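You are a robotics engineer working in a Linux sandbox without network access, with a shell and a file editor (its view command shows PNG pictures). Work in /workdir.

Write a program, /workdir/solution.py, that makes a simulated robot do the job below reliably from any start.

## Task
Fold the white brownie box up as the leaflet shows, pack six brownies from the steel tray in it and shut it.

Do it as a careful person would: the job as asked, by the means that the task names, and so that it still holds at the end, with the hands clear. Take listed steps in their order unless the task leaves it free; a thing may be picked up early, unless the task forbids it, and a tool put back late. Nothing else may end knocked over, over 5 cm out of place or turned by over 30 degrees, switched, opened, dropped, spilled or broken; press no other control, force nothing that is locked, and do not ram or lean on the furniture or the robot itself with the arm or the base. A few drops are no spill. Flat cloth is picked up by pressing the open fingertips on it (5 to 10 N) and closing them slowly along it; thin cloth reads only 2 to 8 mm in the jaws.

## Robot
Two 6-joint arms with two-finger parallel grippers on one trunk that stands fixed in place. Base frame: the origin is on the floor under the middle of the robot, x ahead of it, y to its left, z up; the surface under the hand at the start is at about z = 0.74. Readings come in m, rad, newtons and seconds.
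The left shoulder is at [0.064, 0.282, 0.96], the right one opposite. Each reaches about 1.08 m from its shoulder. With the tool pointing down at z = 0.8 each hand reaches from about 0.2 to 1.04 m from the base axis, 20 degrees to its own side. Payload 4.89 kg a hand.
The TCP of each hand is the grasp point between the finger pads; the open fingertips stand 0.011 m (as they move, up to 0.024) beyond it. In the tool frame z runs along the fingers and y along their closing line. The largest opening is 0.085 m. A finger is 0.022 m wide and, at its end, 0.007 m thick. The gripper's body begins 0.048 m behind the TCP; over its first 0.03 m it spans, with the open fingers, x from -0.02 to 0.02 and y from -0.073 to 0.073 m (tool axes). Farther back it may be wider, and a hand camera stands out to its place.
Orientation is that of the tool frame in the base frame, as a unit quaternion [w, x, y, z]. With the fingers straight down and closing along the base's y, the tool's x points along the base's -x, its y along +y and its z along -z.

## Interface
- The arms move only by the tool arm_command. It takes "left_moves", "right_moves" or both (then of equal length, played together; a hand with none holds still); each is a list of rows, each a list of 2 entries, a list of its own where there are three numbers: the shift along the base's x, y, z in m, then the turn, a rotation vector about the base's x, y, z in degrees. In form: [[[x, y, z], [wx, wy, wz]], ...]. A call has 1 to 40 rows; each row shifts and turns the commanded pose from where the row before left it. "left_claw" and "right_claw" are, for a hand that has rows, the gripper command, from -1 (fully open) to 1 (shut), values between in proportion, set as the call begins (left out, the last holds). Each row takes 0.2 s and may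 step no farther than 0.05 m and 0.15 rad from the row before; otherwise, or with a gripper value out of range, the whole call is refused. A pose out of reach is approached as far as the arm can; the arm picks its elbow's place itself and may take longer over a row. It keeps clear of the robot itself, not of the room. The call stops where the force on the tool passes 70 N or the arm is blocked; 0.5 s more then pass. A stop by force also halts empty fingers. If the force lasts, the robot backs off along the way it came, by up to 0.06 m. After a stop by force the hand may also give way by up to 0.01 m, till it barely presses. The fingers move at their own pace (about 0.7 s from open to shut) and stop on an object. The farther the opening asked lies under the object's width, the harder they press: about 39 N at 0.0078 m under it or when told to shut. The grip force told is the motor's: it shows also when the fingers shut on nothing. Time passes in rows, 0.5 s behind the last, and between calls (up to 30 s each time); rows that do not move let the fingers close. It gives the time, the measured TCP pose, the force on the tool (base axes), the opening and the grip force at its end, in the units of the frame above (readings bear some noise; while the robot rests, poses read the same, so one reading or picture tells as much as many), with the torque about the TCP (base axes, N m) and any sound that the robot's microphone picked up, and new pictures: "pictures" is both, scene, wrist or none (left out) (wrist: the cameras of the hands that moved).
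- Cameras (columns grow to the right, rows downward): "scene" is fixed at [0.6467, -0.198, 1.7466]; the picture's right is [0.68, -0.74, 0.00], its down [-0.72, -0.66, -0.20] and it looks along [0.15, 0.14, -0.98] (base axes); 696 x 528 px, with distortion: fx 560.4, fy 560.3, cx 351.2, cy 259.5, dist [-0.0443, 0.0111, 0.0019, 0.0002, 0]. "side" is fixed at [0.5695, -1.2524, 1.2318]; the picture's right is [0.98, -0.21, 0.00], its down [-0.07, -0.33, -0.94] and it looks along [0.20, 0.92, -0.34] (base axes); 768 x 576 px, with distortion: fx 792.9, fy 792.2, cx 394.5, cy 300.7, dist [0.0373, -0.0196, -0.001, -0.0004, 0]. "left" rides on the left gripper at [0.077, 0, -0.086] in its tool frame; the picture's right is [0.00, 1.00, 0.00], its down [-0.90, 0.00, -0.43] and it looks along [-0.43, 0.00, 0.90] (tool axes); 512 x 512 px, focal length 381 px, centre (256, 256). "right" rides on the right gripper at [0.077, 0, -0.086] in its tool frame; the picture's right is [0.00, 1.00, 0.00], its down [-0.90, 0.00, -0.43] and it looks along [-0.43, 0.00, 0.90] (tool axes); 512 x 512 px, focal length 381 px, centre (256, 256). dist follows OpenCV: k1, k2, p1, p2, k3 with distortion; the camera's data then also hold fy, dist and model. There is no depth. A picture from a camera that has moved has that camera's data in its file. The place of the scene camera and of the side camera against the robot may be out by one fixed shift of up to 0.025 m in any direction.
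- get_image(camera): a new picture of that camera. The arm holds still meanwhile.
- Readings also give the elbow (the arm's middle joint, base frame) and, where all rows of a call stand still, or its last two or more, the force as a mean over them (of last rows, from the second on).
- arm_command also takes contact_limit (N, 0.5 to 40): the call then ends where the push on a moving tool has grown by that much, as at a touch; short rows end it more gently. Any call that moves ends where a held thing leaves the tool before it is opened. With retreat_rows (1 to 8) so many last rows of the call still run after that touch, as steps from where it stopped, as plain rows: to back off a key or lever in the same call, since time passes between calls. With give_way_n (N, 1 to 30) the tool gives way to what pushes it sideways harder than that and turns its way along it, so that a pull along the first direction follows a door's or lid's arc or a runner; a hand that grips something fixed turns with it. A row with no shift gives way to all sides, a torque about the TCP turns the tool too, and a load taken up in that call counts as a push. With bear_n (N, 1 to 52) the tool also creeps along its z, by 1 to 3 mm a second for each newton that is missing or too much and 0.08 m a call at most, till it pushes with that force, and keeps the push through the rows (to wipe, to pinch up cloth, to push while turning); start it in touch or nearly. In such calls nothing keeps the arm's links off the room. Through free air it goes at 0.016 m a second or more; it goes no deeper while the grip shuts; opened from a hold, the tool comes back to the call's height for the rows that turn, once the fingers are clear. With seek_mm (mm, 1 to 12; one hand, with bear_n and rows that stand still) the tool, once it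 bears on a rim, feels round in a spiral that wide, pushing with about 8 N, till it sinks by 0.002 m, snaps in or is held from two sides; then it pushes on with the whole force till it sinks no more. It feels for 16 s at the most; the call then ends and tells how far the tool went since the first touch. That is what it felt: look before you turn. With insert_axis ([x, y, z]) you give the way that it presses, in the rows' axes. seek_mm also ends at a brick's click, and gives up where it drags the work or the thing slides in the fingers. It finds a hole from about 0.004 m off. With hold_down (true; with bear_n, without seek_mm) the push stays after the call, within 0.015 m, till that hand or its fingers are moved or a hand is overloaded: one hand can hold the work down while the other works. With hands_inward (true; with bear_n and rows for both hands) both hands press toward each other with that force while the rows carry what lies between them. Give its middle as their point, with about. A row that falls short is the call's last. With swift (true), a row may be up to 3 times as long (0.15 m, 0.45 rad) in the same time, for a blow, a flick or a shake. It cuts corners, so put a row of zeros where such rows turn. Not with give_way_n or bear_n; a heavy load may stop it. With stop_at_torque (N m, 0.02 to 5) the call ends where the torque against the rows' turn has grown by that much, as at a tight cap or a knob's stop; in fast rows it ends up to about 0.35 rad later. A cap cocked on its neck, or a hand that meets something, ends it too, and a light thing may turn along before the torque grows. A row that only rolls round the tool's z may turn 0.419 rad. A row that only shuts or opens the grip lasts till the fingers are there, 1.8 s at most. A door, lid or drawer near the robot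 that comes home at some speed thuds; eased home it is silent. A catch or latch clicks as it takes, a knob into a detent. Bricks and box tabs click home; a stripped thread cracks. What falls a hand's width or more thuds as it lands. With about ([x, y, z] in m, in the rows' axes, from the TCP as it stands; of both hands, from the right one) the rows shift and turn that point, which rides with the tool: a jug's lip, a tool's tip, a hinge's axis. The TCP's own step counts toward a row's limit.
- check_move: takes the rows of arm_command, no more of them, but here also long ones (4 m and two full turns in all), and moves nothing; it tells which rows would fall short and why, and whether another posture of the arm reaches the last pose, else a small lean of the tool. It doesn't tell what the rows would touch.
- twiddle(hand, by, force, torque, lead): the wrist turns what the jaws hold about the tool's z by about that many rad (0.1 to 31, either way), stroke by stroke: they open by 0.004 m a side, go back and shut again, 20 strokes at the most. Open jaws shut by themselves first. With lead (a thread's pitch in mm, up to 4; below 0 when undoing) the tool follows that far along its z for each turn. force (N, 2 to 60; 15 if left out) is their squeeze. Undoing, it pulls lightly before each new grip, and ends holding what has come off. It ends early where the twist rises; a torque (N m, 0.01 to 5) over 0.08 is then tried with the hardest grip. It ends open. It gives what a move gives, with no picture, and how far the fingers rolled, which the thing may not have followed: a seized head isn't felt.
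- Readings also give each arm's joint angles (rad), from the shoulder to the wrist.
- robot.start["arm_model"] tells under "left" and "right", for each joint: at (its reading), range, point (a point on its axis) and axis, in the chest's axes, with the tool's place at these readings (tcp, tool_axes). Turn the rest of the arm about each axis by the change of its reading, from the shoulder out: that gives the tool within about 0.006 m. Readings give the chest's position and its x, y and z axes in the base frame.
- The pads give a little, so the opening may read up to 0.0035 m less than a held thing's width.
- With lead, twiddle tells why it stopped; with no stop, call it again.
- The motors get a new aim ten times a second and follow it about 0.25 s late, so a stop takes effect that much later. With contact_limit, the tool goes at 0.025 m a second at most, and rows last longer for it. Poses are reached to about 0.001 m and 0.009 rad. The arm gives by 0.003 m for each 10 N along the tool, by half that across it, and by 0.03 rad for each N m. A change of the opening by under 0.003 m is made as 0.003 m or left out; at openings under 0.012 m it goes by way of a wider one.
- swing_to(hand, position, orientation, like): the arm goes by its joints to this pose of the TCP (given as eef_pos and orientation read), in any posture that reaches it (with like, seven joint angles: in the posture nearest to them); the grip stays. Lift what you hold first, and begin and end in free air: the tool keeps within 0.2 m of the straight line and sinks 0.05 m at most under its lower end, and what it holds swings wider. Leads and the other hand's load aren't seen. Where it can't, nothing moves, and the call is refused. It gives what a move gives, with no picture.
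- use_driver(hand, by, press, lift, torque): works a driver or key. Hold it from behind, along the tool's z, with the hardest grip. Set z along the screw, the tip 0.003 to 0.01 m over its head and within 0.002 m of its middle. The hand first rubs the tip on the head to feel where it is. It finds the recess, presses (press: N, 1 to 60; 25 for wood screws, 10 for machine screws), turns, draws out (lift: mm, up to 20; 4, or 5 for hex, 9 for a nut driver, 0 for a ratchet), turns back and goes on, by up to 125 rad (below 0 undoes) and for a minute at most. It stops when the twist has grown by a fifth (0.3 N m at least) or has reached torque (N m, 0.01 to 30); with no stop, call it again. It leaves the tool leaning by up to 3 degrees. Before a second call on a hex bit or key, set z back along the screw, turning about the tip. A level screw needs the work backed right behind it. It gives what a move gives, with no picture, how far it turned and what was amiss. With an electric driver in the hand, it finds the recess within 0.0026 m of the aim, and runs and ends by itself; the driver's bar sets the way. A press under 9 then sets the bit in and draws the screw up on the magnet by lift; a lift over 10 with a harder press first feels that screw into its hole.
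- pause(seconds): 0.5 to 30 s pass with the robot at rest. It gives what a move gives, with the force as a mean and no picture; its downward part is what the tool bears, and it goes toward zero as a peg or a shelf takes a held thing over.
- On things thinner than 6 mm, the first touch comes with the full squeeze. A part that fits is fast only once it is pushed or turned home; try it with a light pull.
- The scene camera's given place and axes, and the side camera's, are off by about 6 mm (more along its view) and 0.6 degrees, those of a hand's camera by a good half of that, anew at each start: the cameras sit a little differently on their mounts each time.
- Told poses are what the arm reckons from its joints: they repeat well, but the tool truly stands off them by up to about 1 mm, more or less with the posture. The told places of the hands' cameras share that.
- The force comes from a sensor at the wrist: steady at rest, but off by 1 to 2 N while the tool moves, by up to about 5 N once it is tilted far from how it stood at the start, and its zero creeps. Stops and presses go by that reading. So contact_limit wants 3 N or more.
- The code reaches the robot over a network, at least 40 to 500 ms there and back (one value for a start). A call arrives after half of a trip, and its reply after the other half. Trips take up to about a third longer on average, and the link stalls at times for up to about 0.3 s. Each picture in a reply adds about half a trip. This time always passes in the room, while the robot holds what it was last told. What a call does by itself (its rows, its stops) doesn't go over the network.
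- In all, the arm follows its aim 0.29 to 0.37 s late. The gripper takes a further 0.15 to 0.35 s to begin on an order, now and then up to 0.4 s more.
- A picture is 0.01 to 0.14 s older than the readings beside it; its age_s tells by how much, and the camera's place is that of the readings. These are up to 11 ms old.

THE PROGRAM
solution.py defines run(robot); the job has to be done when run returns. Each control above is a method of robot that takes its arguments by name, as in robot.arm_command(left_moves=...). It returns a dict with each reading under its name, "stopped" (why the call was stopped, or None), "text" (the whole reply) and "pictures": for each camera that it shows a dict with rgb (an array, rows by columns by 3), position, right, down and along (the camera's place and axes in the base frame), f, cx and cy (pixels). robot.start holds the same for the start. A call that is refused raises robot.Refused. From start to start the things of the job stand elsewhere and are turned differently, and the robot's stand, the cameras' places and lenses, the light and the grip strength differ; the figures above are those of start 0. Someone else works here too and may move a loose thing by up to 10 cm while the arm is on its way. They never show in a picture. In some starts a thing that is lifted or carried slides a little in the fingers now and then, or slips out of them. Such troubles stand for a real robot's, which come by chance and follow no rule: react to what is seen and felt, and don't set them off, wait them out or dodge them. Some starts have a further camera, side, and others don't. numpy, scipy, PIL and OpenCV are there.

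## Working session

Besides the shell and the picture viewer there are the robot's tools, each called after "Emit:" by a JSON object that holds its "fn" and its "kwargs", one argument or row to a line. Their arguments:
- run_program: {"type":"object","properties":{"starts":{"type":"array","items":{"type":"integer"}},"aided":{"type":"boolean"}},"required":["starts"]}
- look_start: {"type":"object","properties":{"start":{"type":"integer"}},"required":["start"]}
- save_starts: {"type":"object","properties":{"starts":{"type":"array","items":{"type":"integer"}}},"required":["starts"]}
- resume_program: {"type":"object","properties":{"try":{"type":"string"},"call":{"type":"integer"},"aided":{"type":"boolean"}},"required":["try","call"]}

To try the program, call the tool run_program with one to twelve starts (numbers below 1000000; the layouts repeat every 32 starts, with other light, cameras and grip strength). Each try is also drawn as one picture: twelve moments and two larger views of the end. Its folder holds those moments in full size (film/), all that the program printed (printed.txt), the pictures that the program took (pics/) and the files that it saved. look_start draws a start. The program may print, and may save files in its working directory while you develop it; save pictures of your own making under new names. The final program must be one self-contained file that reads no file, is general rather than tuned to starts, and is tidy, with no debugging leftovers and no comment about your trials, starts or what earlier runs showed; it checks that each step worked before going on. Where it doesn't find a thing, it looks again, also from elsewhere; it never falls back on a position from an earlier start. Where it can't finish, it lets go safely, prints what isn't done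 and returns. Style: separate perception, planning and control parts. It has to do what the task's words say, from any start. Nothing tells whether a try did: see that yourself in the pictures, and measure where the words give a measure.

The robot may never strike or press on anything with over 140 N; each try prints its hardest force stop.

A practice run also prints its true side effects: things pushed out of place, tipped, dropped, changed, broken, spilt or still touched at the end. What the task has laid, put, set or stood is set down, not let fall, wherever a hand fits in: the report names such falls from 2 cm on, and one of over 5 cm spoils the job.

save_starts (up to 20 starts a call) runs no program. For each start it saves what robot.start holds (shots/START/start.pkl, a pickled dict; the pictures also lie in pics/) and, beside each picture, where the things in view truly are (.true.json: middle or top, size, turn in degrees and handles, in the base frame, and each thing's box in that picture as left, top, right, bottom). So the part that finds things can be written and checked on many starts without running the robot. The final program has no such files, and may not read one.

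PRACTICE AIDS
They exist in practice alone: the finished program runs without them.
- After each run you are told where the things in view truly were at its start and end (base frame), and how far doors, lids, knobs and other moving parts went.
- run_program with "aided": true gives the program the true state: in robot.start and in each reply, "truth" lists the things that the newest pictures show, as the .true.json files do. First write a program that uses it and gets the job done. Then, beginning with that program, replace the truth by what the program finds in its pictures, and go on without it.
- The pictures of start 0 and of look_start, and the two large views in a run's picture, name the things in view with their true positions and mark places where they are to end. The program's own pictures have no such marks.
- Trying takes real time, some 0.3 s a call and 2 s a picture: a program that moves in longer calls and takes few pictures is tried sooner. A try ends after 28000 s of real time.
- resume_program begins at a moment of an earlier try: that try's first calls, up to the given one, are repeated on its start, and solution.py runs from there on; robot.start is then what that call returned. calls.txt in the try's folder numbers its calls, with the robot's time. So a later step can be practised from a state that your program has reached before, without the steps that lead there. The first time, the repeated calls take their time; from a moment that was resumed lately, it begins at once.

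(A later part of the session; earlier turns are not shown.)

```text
start 5013: the program ran to its end; ended at 758 s after 370 calls; force stops 0; side effects: none; picture: runs/071_start5013/film.png
truly, at the start (base frame, m): white brownie box middle [0.806, -0.299, 0.741], turned 171.0 degrees; brownie middle [0.879, 0.075, 0.753], turned 82.0 degrees; white brownie box inside top [0.806, -0.301, 0.743], turned 171.0 degrees; brownie middle [0.811, 0.084, 0.753], turned 79.0 degrees; brownie middle [0.744, 0.094, 0.753], turned 85.0 degrees; brownie middle [0.871, 0.016, 0.753], turned 79.0 degrees; brownie middle [0.736, 0.034, 0.753], turned 82.0 degrees; brownie middle [0.803, 0.025, 0.753], turned 85.0 degrees; white brownie box right side middle [0.695, -0.282, 0.741], turned to 0.0 degrees (shut 90.0, open 0.0); white brownie box right back ear middle [0.677, -0.398, 0.741], turned to 0.0 degrees (shut 90.0, open 0.0); white brownie box right front ear middle [0.713, -0.166, 0.741], turned to -0.0 degrees (shut 90.0, open 0.0); white brownie box back wall middle [0.788, -0.416, 0.741], turned to -0.0 degrees (shut 90.0, open 0.0); steel tray middle [0.807, 0.055, 0.745], turned 82.0 degrees; white brownie box front wall middle [0.825, -0.182, 0.741], turned to -0.0 degrees (shut 90.0, open 0.0); white brownie box right lid wing middle [0.669, -0.515, 0.741], turned to 0.0 degrees (shut 90.0, open 0.0); white brownie box wall top middle [0.829, -0.153, 0.741], turned to -0.0 degrees (shut 90.0, open 0.0)
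truly, at the end (base frame, m): white brownie box middle [0.696, -0.178, 0.741], turned -177.0 degrees; brownie middle [0.749, -0.205, 0.752], turned 93.0 degrees; white brownie box inside top [0.697, -0.179, 0.743], turned -177.0 degrees; brownie middle [0.744, -0.146, 0.752], turned 94.0 degrees; brownie middle [0.699, -0.207, 0.752], turned 94.0 degrees; brownie middle [0.697, -0.149, 0.752], turned 94.0 degrees; brownie middle [0.65, -0.211, 0.752], turned 93.0 degrees; brownie middle [0.646, -0.152, 0.752], turned 93.0 degrees; white brownie box lid middle [0.697, -0.185, 0.794], turned to 92.6 degrees (shut 90.0, open 0.0); steel tray middle [0.807, 0.055, 0.745], turned 82.0 degrees; white brownie box wall top middle [0.691, -0.089, 0.794], turned to 93.8 degrees (shut 90.0, open 0.0); white brownie box right lid wing middle [0.615, -0.186, 0.773], turned to 89.4 degrees (shut 90.0, open 0.0); white brownie box lid flap middle [0.692, -0.098, 0.772], turned to 87.1 degrees (shut 90.0, open 0.0); white brownie box right side middle [0.61, -0.182, 0.768], turned to 90.5 degrees (shut 90.0, open 0.0); white brownie box left lid wing middle [0.779, -0.177, 0.773], turned to 89.3 degrees (shut 90.0, open 0.0); white brownie box inner wall middle [0.692, -0.093, 0.768], turned to 85.5 degrees (shut 90.0, open 0.0)
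truly, parts that move: white brownie box right side turns from 90 (shut) to 0 (open) degrees: 0 at the start, 0 to 161.1 on the way, 90.5 at the end; white brownie box right back ear turns from 90 (shut) to 0 (open) degrees: 0 at the start, -78.7 to 150 on the way, 89.5 at the end; white brownie box right front ear turns from 90 (shut) to 0 (open) degrees: -0 at the start, -78.7 to 150.7 on the way, 89.6 at the end; white brownie box back wall turns from 90 (shut) to 0 (open) degrees: -0 at the start, -0.3 to 90.5 on the way, 87.6 at the end; white brownie box front wall turns from 90 (shut) to 0 (open) degrees: -0 at the start, -0 to 90.6 on the way, 89.5 at the end; white brownie box right lid wing turns from 90 (shut) to 0 (open) degrees: 0 at the start, 0 to 172 on the way, 89.4 at the end; white brownie box wall top turns from 90 (shut) to 0 (open) degrees: -0 at the start, -0.1 to 98.3 on the way, 93.8 at the end; white brownie box lid turns from 90 (shut) to 0 (open) degrees: 0 at the start, -2.4 to 92.6 on the way, 92.6 at the end
The box is folded, packed with six brownies and shut.

start 5016: the program ran to its end; ended at 790 s after 403 calls; force stops 0; side effects: none; picture: runs/071_start5016/film.png
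truly, at the start (base frame, m): white brownie box middle [0.832, -0.191, 0.741], turned -171.0 degrees; brownie middle [0.784, 0.118, 0.753], turned -83.0 degrees; white brownie box inside top [0.833, -0.192, 0.743], turned -171.0 degrees; brownie middle [0.794, 0.059, 0.753], turned -80.0 degrees; brownie middle [0.861, 0.07, 0.753], turned -83.0 degrees; brownie middle [0.918, 0.14, 0.753], turned -80.0 degrees; brownie middle [0.851, 0.129, 0.753], turned -77.0 degrees; brownie middle [0.928, 0.081, 0.753], turned -77.0 degrees; white brownie box right back ear middle [0.74, -0.325, 0.741], turned to 0.0 degrees (shut 90.0, open 0.0); white brownie box right side middle [0.721, -0.209, 0.741], turned to 0.0 degrees (shut 90.0, open 0.0); white brownie box right lid wing middle [0.769, -0.439, 0.741], turned to 0.0 degrees (shut 90.0, open 0.0); steel tray middle [0.856, 0.099, 0.745], turned -80.0 degrees; white brownie box back wall middle [0.852, -0.307, 0.741], turned to -0.0 degrees (shut 90.0, open 0.0); white brownie box right front ear middle [0.702, -0.093, 0.741], turned to -0.0 degrees (shut 90.0, open 0.0); white brownie box lid middle [0.87, -0.419, 0.741], turned to 0.0 degrees (shut 90.0, open 0.0); white brownie box inner wall middle [0.804, -0.015, 0.741], turned to -0.0 degrees (shut 90.0, open 0.0)
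truly, at the end (base frame, m): white brownie box middle [0.746, -0.138, 0.741], turned -178.0 degrees; brownie middle [0.797, -0.17, 0.752], turned -88.0 degrees; white brownie box inside top [0.746, -0.14, 0.743], turned -178.0 degrees; brownie middle [0.795, -0.112, 0.752], turned -88.0 degrees; brownie middle [0.749, -0.171, 0.752], turned -89.0 degrees; brownie middle [0.746, -0.113, 0.752], turned -88.0 degrees; brownie middle [0.699, -0.172, 0.752], turned 1.0 degrees; brownie middle [0.698, -0.114, 0.752], turned -88.0 degrees; white brownie box lid middle [0.746, -0.145, 0.794], turned to 92.7 degrees (shut 90.0, open 0.0); steel tray middle [0.856, 0.099, 0.745], turned -80.0 degrees; white brownie box wall top middle [0.744, -0.05, 0.794], turned to 93.7 degrees (shut 90.0, open 0.0); white brownie box right lid wing middle [0.664, -0.144, 0.773], turned to 89.1 degrees (shut 90.0, open 0.0); white brownie box lid flap middle [0.744, -0.058, 0.772], turned to 87.1 degrees (shut 90.0, open 0.0); white brownie box right side middle [0.66, -0.141, 0.768], turned to 90.0 degrees (shut 90.0, open 0.0); white brownie box left lid wing middle [0.829, -0.139, 0.773], turned to 89.2 degrees (shut 90.0, open 0.0); white brownie box inner wall middle [0.744, -0.053, 0.768], turned to 85.5 degrees (shut 90.0, open 0.0)
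truly, parts that move: white brownie box right back ear turns from 90 (shut) to 0 (open) degrees: 0 at the start, -78 to 149.4 on the way, 89.5 at the end; white brownie box right side turns from 90 (shut) to 0 (open) degrees: 0 at the start, 0 to 160.9 on the way, 90 at the end; white brownie box right lid wing turns from 90 (shut) to 0 (open) degrees: 0 at the start, 0 to 172 on the way, 89.1 at the end; white brownie box back wall turns from 90 (shut) to 0 (open) degrees: -0 at the start, -0.3 to 90.5 on the way, 87.6 at the end; white brownie box right front ear turns from 90 (shut) to 0 (open) degrees: -0 at the start, -78.1 to 150.7 on the way, 89.6 at the end; white brownie box lid turns from 90 (shut) to 0 (open) degrees: 0 at the start, -2.4 to 92.7 on the way, 92.7 at the end; white brownie box inner wall turns from 90 (shut) to 0 (open) degrees: -0 at the start, -0 to 109.5 on the way, 85.5 at the end; white brownie box front wall turns from 90 (shut) to 0 (open) degrees: -0 at the start, -0 to 90.5 on the way, 89.5 at the end
The box is folded, packed with six brownies and shut.

start 5018: the program ran to its end; ended at 760 s after 403 calls; force stops 0; side effects: none; picture: runs/071_start5018/film.png
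truly, at the start (base frame, m): white brownie box middle [0.759, -0.096, 0.741], turned 145.0 degrees; brownie middle [0.729, 0.199, 0.753], turned -95.0 degrees; white brownie box inside top [0.758, -0.097, 0.743], turned 145.0 degrees; brownie middle [0.661, 0.202, 0.753], turned -92.0 degrees; brownie middle [0.799, 0.256, 0.753], turned -92.0 degrees; brownie middle [0.797, 0.196, 0.753], turned -89.0 degrees; brownie middle [0.663, 0.262, 0.753], turned -95.0 degrees; brownie middle [0.731, 0.259, 0.753], turned -89.0 degrees; white brownie box right back ear middle [0.599, -0.128, 0.741], turned to 0.0 degrees (shut 90.0, open 0.0); white brownie box right lid wing middle [0.54, -0.229, 0.741], turned to 0.0 degrees (shut 90.0, open 0.0); white brownie box right side middle [0.666, -0.031, 0.741], turned to 0.0 degrees (shut 90.0, open 0.0); white brownie box back wall middle [0.691, -0.193, 0.741], turned to -0.0 degrees (shut 90.0, open 0.0); white brownie box lid middle [0.626, -0.286, 0.741], turned to -0.0 degrees (shut 90.0, open 0.0); steel tray middle [0.73, 0.229, 0.745], turned -92.0 degrees; white brownie box right front ear middle [0.733, 0.065, 0.741], turned to -0.0 degrees (shut 90.0, open 0.0); white brownie box lid flap middle [0.564, -0.374, 0.741], turned to 0.0 degrees (shut 90.0, open 0.0)
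truly, at the end (base frame, m): white brownie box middle [0.697, 0.006, 0.741], turned -176.0 degrees; brownie middle [0.75, -0.023, 0.752], turned -86.0 degrees; white brownie box inside top [0.697, 0.004, 0.743], turned -176.0 degrees; brownie middle [0.745, 0.037, 0.752], turned -86.0 degrees; brownie middle [0.7, -0.025, 0.752], turned 4.0 degrees; brownie middle [0.696, 0.033, 0.752], turned -86.0 degrees; brownie middle [0.651, -0.028, 0.752], turned -87.0 degrees; brownie middle [0.645, 0.03, 0.752], turned 4.0 degrees; steel tray middle [0.73, 0.229, 0.745], turned -92.0 degrees; white brownie box lid middle [0.698, -0.001, 0.794], turned to 92.4 degrees (shut 90.0, open 0.0); white brownie box wall top middle [0.692, 0.094, 0.794], turned to 93.7 degrees (shut 90.0, open 0.0); white brownie box right lid wing middle [0.615, -0.003, 0.774], turned to 88.6 degrees (shut 90.0, open 0.0); white brownie box lid flap middle [0.692, 0.086, 0.772], turned to 87.3 degrees (shut 90.0, open 0.0); white brownie box right side middle [0.611, 0.001, 0.768], turned to 90.3 degrees (shut 90.0, open 0.0); white brownie box left lid wing middle [0.78, 0.008, 0.774], turned to 88.8 degrees (shut 90.0, open 0.0); white brownie box inner wall middle [0.692, 0.091, 0.768], turned to 85.5 degrees (shut 90.0, open 0.0)
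truly, parts that move: white brownie box right back ear turns from 90 (shut) to 0 (open) degrees: 0 at the start, -78.5 to 148.9 on the way, 89.5 at the end; white brownie box right lid wing turns from 90 (shut) to 0 (open) degrees: 0 at the start, 0 to 172 on the way, 88.6 at the end; white brownie box right side turns from 90 (shut) to 0 (open) degrees: 0 at the start, 0 to 161.1 on the way, 90.3 at the end; white brownie box back wall turns from 90 (shut) to 0 (open) degrees: -0 at the start, -0.4 to 90.5 on the way, 87.6 at the end; white brownie box lid turns from 90 (shut) to 0 (open) degrees: -0 at the start, -2.4 to 92.4 on the way, 92.4 at the end; white brownie box right front ear turns from 90 (shut) to 0 (open) degrees: -0 at the start, -78.6 to 151 on the way, 89.6 at the end; white brownie box lid flap turns from 90 (shut) to 0 (open) degrees: 0 at the start, -1.5 to 105.1 on the way, 87.3 at the end; white brownie box left back ear turns from 90 (shut) to 0 (open) degrees: 0 at the start, -78.4 to 150.2 on the way, 89.5 at the end
The box is folded, packed with six brownies and shut.

start 5021: the program ran to its end; ended at 787 s after 344 calls; force stops 0; side effects: none; picture: runs/071_start5021/film.png
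truly, at the start (base frame, m): white brownie box middle [0.819, -0.196, 0.741], turned -176.0 degrees; brownie middle [0.743, 0.064, 0.753], turned -85.0 degrees; white brownie box inside top [0.82, -0.197, 0.743], turned -176.0 degrees; brownie middle [0.879, 0.077, 0.753], turned -82.0 degrees; brownie middle [0.811, 0.071, 0.753], turned -88.0 degrees; brownie middle [0.873, 0.137, 0.753], turned -85.0 degrees; brownie middle [0.737, 0.124, 0.753], turned -88.0 degrees; brownie middle [0.805, 0.13, 0.753], turned -82.0 degrees; white brownie box right back ear middle [0.716, -0.322, 0.741], turned to 0.0 degrees (shut 90.0, open 0.0); white brownie box right side middle [0.707, -0.204, 0.741], turned to 0.0 degrees (shut 90.0, open 0.0); white brownie box right lid wing middle [0.735, -0.438, 0.741], turned to 0.0 degrees (shut 90.0, open 0.0); white brownie box back wall middle [0.829, -0.314, 0.741], turned to -0.0 degrees (shut 90.0, open 0.0); white brownie box right front ear middle [0.698, -0.087, 0.741], turned to -0.0 degrees (shut 90.0, open 0.0); white brownie box lid middle [0.837, -0.426, 0.741], turned to 0.0 degrees (shut 90.0, open 0.0); steel tray middle [0.808, 0.1, 0.745], turned -85.0 degrees; white brownie box front wall middle [0.81, -0.078, 0.741], turned to -0.0 degrees (shut 90.0, open 0.0)
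truly, at the end (base frame, m): white brownie box middle [0.747, -0.13, 0.741], turned -177.0 degrees; brownie middle [0.797, -0.16, 0.752], turned -87.0 degrees; white brownie box inside top [0.747, -0.131, 0.743], turned -177.0 degrees; brownie middle [0.796, -0.101, 0.752], turned -87.0 degrees; brownie middle [0.75, -0.163, 0.752], turned -87.0 degrees; brownie middle [0.746, -0.105, 0.752], turned -86.0 degrees; brownie middle [0.701, -0.166, 0.752], turned -87.0 degrees; brownie middle [0.697, -0.107, 0.752], turned -87.0 degrees; steel tray middle [0.808, 0.1, 0.745], turned -85.0 degrees; white brownie box lid middle [0.747, -0.137, 0.794], turned to 92.5 degrees (shut 90.0, open 0.0); white brownie box wall top middle [0.741, -0.041, 0.794], turned to 93.8 degrees (shut 90.0, open 0.0); white brownie box right lid wing middle [0.665, -0.138, 0.774], turned to 89.9 degrees (shut 90.0, open 0.0); white brownie box lid flap middle [0.742, -0.05, 0.772], turned to 87.2 degrees (shut 90.0, open 0.0); white brownie box right side middle [0.66, -0.135, 0.768], turned to 90.0 degrees (shut 90.0, open 0.0); white brownie box left lid wing middle [0.829, -0.128, 0.774], turned to 89.9 degrees (shut 90.0, open 0.0); white brownie box inner wall middle [0.742, -0.045, 0.768], turned to 85.4 degrees (shut 90.0, open 0.0)
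truly, parts that move: white brownie box right back ear turns from 90 (shut) to 0 (open) degrees: 0 at the start, -78.7 to 148.5 on the way, 89.5 at the end; white brownie box right side turns from 90 (shut) to 0 (open) degrees: 0 at the start, 0 to 161.1 on the way, 90 at the end; white brownie box right lid wing turns from 90 (shut) to 0 (open) degrees: 0 at the start, 0 to 172 on the way, 89.9 at the end; white brownie box back wall turns from 90 (shut) to 0 (open) degrees: -0 at the start, -0.5 to 90.5 on the way, 87.6 at the end; white brownie box right front ear turns from 90 (shut) to 0 (open) degrees: -0 at the start, -78.7 to 150.7 on the way, 89.6 at the end; white brownie box lid turns from 90 (shut) to 0 (open) degrees: 0 at the start, -2.5 to 92.5 on the way, 92.5 at the end; white brownie box front wall turns from 90 (shut) to 0 (open) degrees: -0 at the start, -0 to 90.5 on the way, 89.5 at the end; white brownie box left back ear turns from 90 (shut) to 0 (open) degrees: 0 at the start, -78.5 to 151.9 on the way, 89.5 at the end
The box is folded, packed with six brownies and shut.

start 5029: the program ran to its end; ended at 699 s after 365 calls; force stops 0; side effects: none; picture: runs/071_start5029/film.png
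truly, at the start (base frame, m): white brownie box middle [0.764, -0.193, 0.741], turned 173.0 degrees; brownie middle [0.682, 0.191, 0.753], turned -97.0 degrees; white brownie box inside top [0.763, -0.195, 0.743], turned 173.0 degrees; brownie middle [0.75, 0.186, 0.753], turned -91.0 degrees; brownie middle [0.745, 0.126, 0.753], turned -97.0 degrees; brownie middle [0.813, 0.121, 0.753], turned -91.0 degrees; brownie middle [0.677, 0.131, 0.753], turned -94.0 degrees; brownie middle [0.817, 0.181, 0.753], turned -94.0 degrees; white brownie box right back ear middle [0.638, -0.297, 0.741], turned to 0.0 degrees (shut 90.0, open 0.0); white brownie box right side middle [0.651, -0.18, 0.741], turned to 0.0 degrees (shut 90.0, open 0.0); white brownie box right lid wing middle [0.634, -0.414, 0.741], turned to 0.0 degrees (shut 90.0, open 0.0); white brownie box back wall middle [0.75, -0.311, 0.741], turned to -0.0 degrees (shut 90.0, open 0.0); white brownie box right front ear middle [0.665, -0.063, 0.741], turned to -0.0 degrees (shut 90.0, open 0.0); steel tray middle [0.747, 0.156, 0.745], turned -94.0 degrees; white brownie box lid middle [0.737, -0.423, 0.741], turned to 0.0 degrees (shut 90.0, open 0.0); white brownie box front wall middle [0.778, -0.076, 0.741], turned to -0.0 degrees (shut 90.0, open 0.0)
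truly, at the end (base frame, m): white brownie box middle [0.698, -0.07, 0.741], turned -177.0 degrees; brownie middle [0.75, -0.097, 0.752], turned -87.0 degrees; white brownie box inside top [0.699, -0.071, 0.743], turned -177.0 degrees; brownie middle [0.749, -0.037, 0.752], turned -86.0 degrees; brownie middle [0.702, -0.099, 0.752], turned -87.0 degrees; brownie middle [0.697, -0.04, 0.752], turned -87.0 degrees; brownie middle [0.653, -0.103, 0.752], turned -87.0 degrees; brownie middle [0.65, -0.044, 0.752], turned -87.0 degrees; steel tray middle [0.747, 0.156, 0.745], turned -94.0 degrees; white brownie box lid middle [0.699, -0.077, 0.795], turned to 92.3 degrees (shut 90.0, open 0.0); white brownie box wall top middle [0.694, 0.019, 0.794], turned to 93.6 degrees (shut 90.0, open 0.0); white brownie box right lid wing middle [0.616, -0.078, 0.774], turned to 89.0 degrees (shut 90.0, open 0.0); white brownie box lid flap middle [0.694, 0.011, 0.773], turned to 87.4 degrees (shut 90.0, open 0.0); white brownie box right side middle [0.612, -0.074, 0.768], turned to 89.9 degrees (shut 90.0, open 0.0); white brownie box left lid wing middle [0.781, -0.069, 0.774], turned to 88.8 degrees (shut 90.0, open 0.0); white brownie box inner wall middle [0.694, 0.015, 0.768], turned to 85.6 degrees (shut 90.0, open 0.0)
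truly, parts that move: white brownie box right back ear turns from 90 (shut) to 0 (open) degrees: 0 at the start, -78.9 to 148 on the way, 89.5 at the end; white brownie box right side turns from 90 (shut) to 0 (open) degrees: 0 at the start, 0 to 161.2 on the way, 89.9 at the end; white brownie box right lid wing turns from 90 (shut) to 0 (open) degrees: 0 at the start, 0 to 172 on the way, 89 at the end; white brownie box back wall turns from 90 (shut) to 0 (open) degrees: -0 at the start, -0.8 to 90.5 on the way, 87.6 at the end; white brownie box right front ear turns from 90 (shut) to 0 (open) degrees: -0 at the start, -78.9 to 151 on the way, 89.6 at the end; white brownie box lid turns from 90 (shut) to 0 (open) degrees: 0 at the start, -2.4 to 92.3 on the way, 92.3 at the end; white brownie box front wall turns from 90 (shut) to 0 (open) degrees: -0 at the start, -2 to 90.5 on the way, 89.5 at the end; white brownie box left back ear turns from 90 (shut) to 0 (open) degrees: 0 at the start, -78.3 to 150.8 on the way, 89.5 at the end
The box is folded, packed with six brownies and shut.

start 5033: the program ran to its end; ended at 801 s after 385 calls; force stops 0; side effects: none; picture: runs/071_start5033/film.png
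truly, at the start (base frame, m): white brownie box middle [0.776, -0.175, 0.741], turned -171.0 degrees; brownie middle [0.883, 0.106, 0.753], turned -70.0 degrees; white brownie box inside top [0.776, -0.177, 0.743], turned -171.0 degrees; brownie middle [0.818, 0.087, 0.753], turned -76.0 degrees; brownie middle [0.753, 0.068, 0.753], turned -73.0 degrees; brownie middle [0.736, 0.125, 0.753], turned -76.0 degrees; brownie middle [0.866, 0.164, 0.753], turned -73.0 degrees; brownie middle [0.801, 0.144, 0.753], turned -70.0 degrees; white brownie box right back ear middle [0.683, -0.309, 0.741], turned to 0.0 degrees (shut 90.0, open 0.0); white brownie box right side middle [0.664, -0.193, 0.741], turned to -0.0 degrees (shut 90.0, open 0.0); white brownie box right lid wing middle [0.712, -0.423, 0.741], turned to 0.0 degrees (shut 90.0, open 0.0); white brownie box back wall middle [0.795, -0.292, 0.741], turned to -0.0 degrees (shut 90.0, open 0.0); white brownie box lid middle [0.813, -0.403, 0.741], turned to 0.0 degrees (shut 90.0, open 0.0); white brownie box right front ear middle [0.646, -0.077, 0.741], turned to -0.0 degrees (shut 90.0, open 0.0); white brownie box left back ear middle [0.906, -0.273, 0.741], turned to 0.0 degrees (shut 90.0, open 0.0); white brownie box front wall middle [0.757, -0.058, 0.741], turned to -0.0 degrees (shut 90.0, open 0.0)
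truly, at the end (base frame, m): white brownie box middle [0.695, -0.134, 0.741], turned -177.0 degrees; brownie middle [0.746, -0.164, 0.752], turned 3.0 degrees; white brownie box inside top [0.695, -0.135, 0.743], turned -177.0 degrees; brownie middle [0.744, -0.106, 0.752], turned -88.0 degrees; brownie middle [0.696, -0.166, 0.752], turned -88.0 degrees; brownie middle [0.694, -0.109, 0.752], turned -87.0 degrees; brownie middle [0.648, -0.169, 0.752], turned -88.0 degrees; brownie middle [0.647, -0.11, 0.752], turned -88.0 degrees; white brownie box lid middle [0.695, -0.141, 0.795], turned to 92.4 degrees (shut 90.0, open 0.0); steel tray middle [0.809, 0.116, 0.745], turned -74.0 degrees; white brownie box wall top middle [0.691, -0.045, 0.794], turned to 93.7 degrees (shut 90.0, open 0.0); white brownie box right lid wing middle [0.613, -0.141, 0.774], turned to 89.2 degrees (shut 90.0, open 0.0); white brownie box lid flap middle [0.691, -0.053, 0.773], turned to 87.3 degrees (shut 90.0, open 0.0); white brownie box right side middle [0.609, -0.138, 0.768], turned to 90.0 degrees (shut 90.0, open 0.0); white brownie box left lid wing middle [0.777, -0.133, 0.774], turned to 89.5 degrees (shut 90.0, open 0.0); white brownie box inner wall middle [0.691, -0.049, 0.768], turned to 85.5 degrees (shut 90.0, open 0.0)
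truly, parts that move: white brownie box right back ear turns from 90 (shut) to 0 (open) degrees: 0 at the start, -78.6 to 148.8 on the way, 89.5 at the end; white brownie box right side turns from 90 (shut) to 0 (open) degrees: -0 at the start, -0 to 161.1 on the way, 90 at the end; white brownie box right lid wing turns from 90 (shut) to 0 (open) degrees: 0 at the start, 0 to 172 on the way, 89.2 at the end; white brownie box back wall turns from 90 (shut) to 0 (open) degrees: -0 at the start, -0.3 to 90.5 on the way, 87.6 at the end; white brownie box lid turns from 90 (shut) to 0 (open) degrees: 0 at the start, -2.4 to 92.4 on the way, 92.4 at the end; white brownie box right front ear turns from 90 (shut) to 0 (open) degrees: -0 at the start, -78.6 to 150.8 on the way, 89.6 at the end; white brownie box left back ear turns from 90 (shut) to 0 (open) degrees: 0 at the start, -78.9 to 150.4 on the way, 89.5 at the end; white brownie box front wall turns from 90 (shut) to 0 (open) degrees: -0 at the start, -1.2 to 90.5 on the way, 89.5 at the end
The box is folded, packed with six brownies and shut.
```

```bash
cd /workdir && cmp solution.py runs/071_start5004/solution.py && echo "solution.py is the file that ran"; for d in runs/071_start*; do echo -n "${d:5} "; awk '{printf "%s", ($4=="arm_command"?"a":$4=="pause"?"p":"I")}' $d/calls.txt | sed 's/.*pppaaaa*I/../' ; echo; done; python3 - <<'E'
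import glob
from PIL import Image
fs=sorted(glob.glob('/workdir/runs/071_start*/film.png'))
out=Image.new('RGB',(4*400,3*280))
for k,f in enumerate(fs):
    out.paste(Image.open(f).convert('RGB').crop((988,400,1252,600)).resize((396,276),Image.LANCZOS),(k%4*400,k//4*280))
out.save('/workdir/view/ends_071.png')
E
```

```text
solution.py is the file that ran
071_start5004 ..aaaIaaaaaaaaaaaaaaaaaapaaapaI
071_start5005 ..aaaIaaaaaaaaaaaaaaaaaapaaapaI
071_start5006 ..aaaIaaaaaaaaaaaaaaaaaapaaapaI
071_start5007 ..aaaIaaaaaaaaaaaaaaaaaapaaapaI
071_start5009 ..aaaIaaaaaaaaaaaaaaaaaapaaapaI
071_start5010 ..aaaIaaaaaaaaaaaaaaaaaapaaapaI
071_start5013 ..aaaIaaaaaaaaaaaaaaaaaapaaapaI
071_start5016 ..aaaIaaaaaaaaaaaaaaaaaapaaapaI
071_start5018 ..aaaIaaaaaaaaaaaaaaaaaapaaapaI
071_start5021 ..aaaIaaaaaaaaaaaaaaaaaapaaapaI
071_start5029 ..aaaIaaaaaaaaaaaaaaaaaapaaapaI
071_start5033 ..aaaIaaaaaaaaaaaaaaaaaapaaapaI
```

View /workdir/view/ends_071.png

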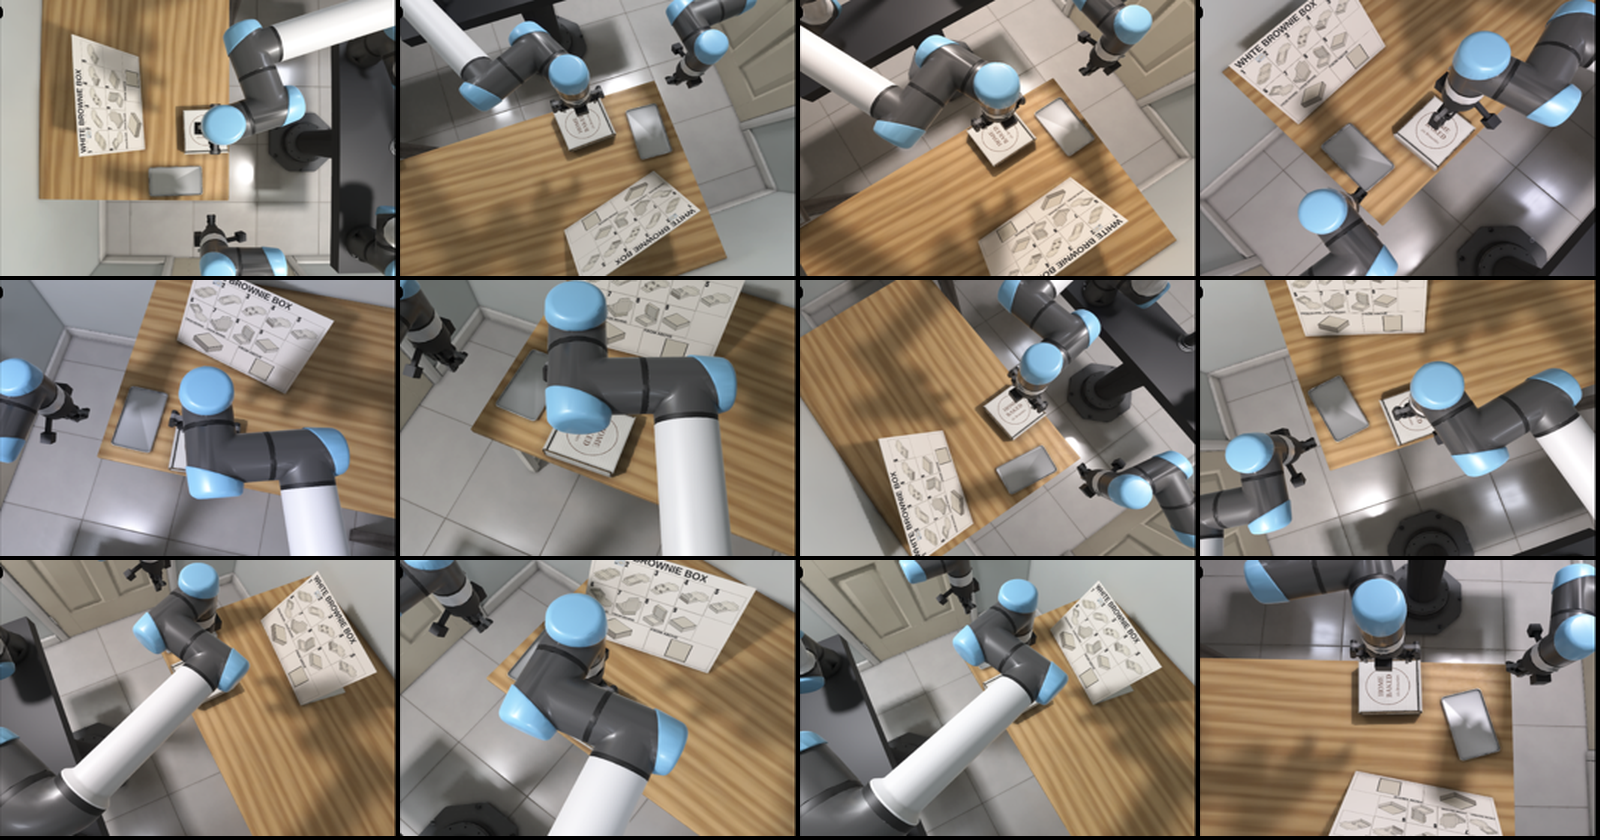

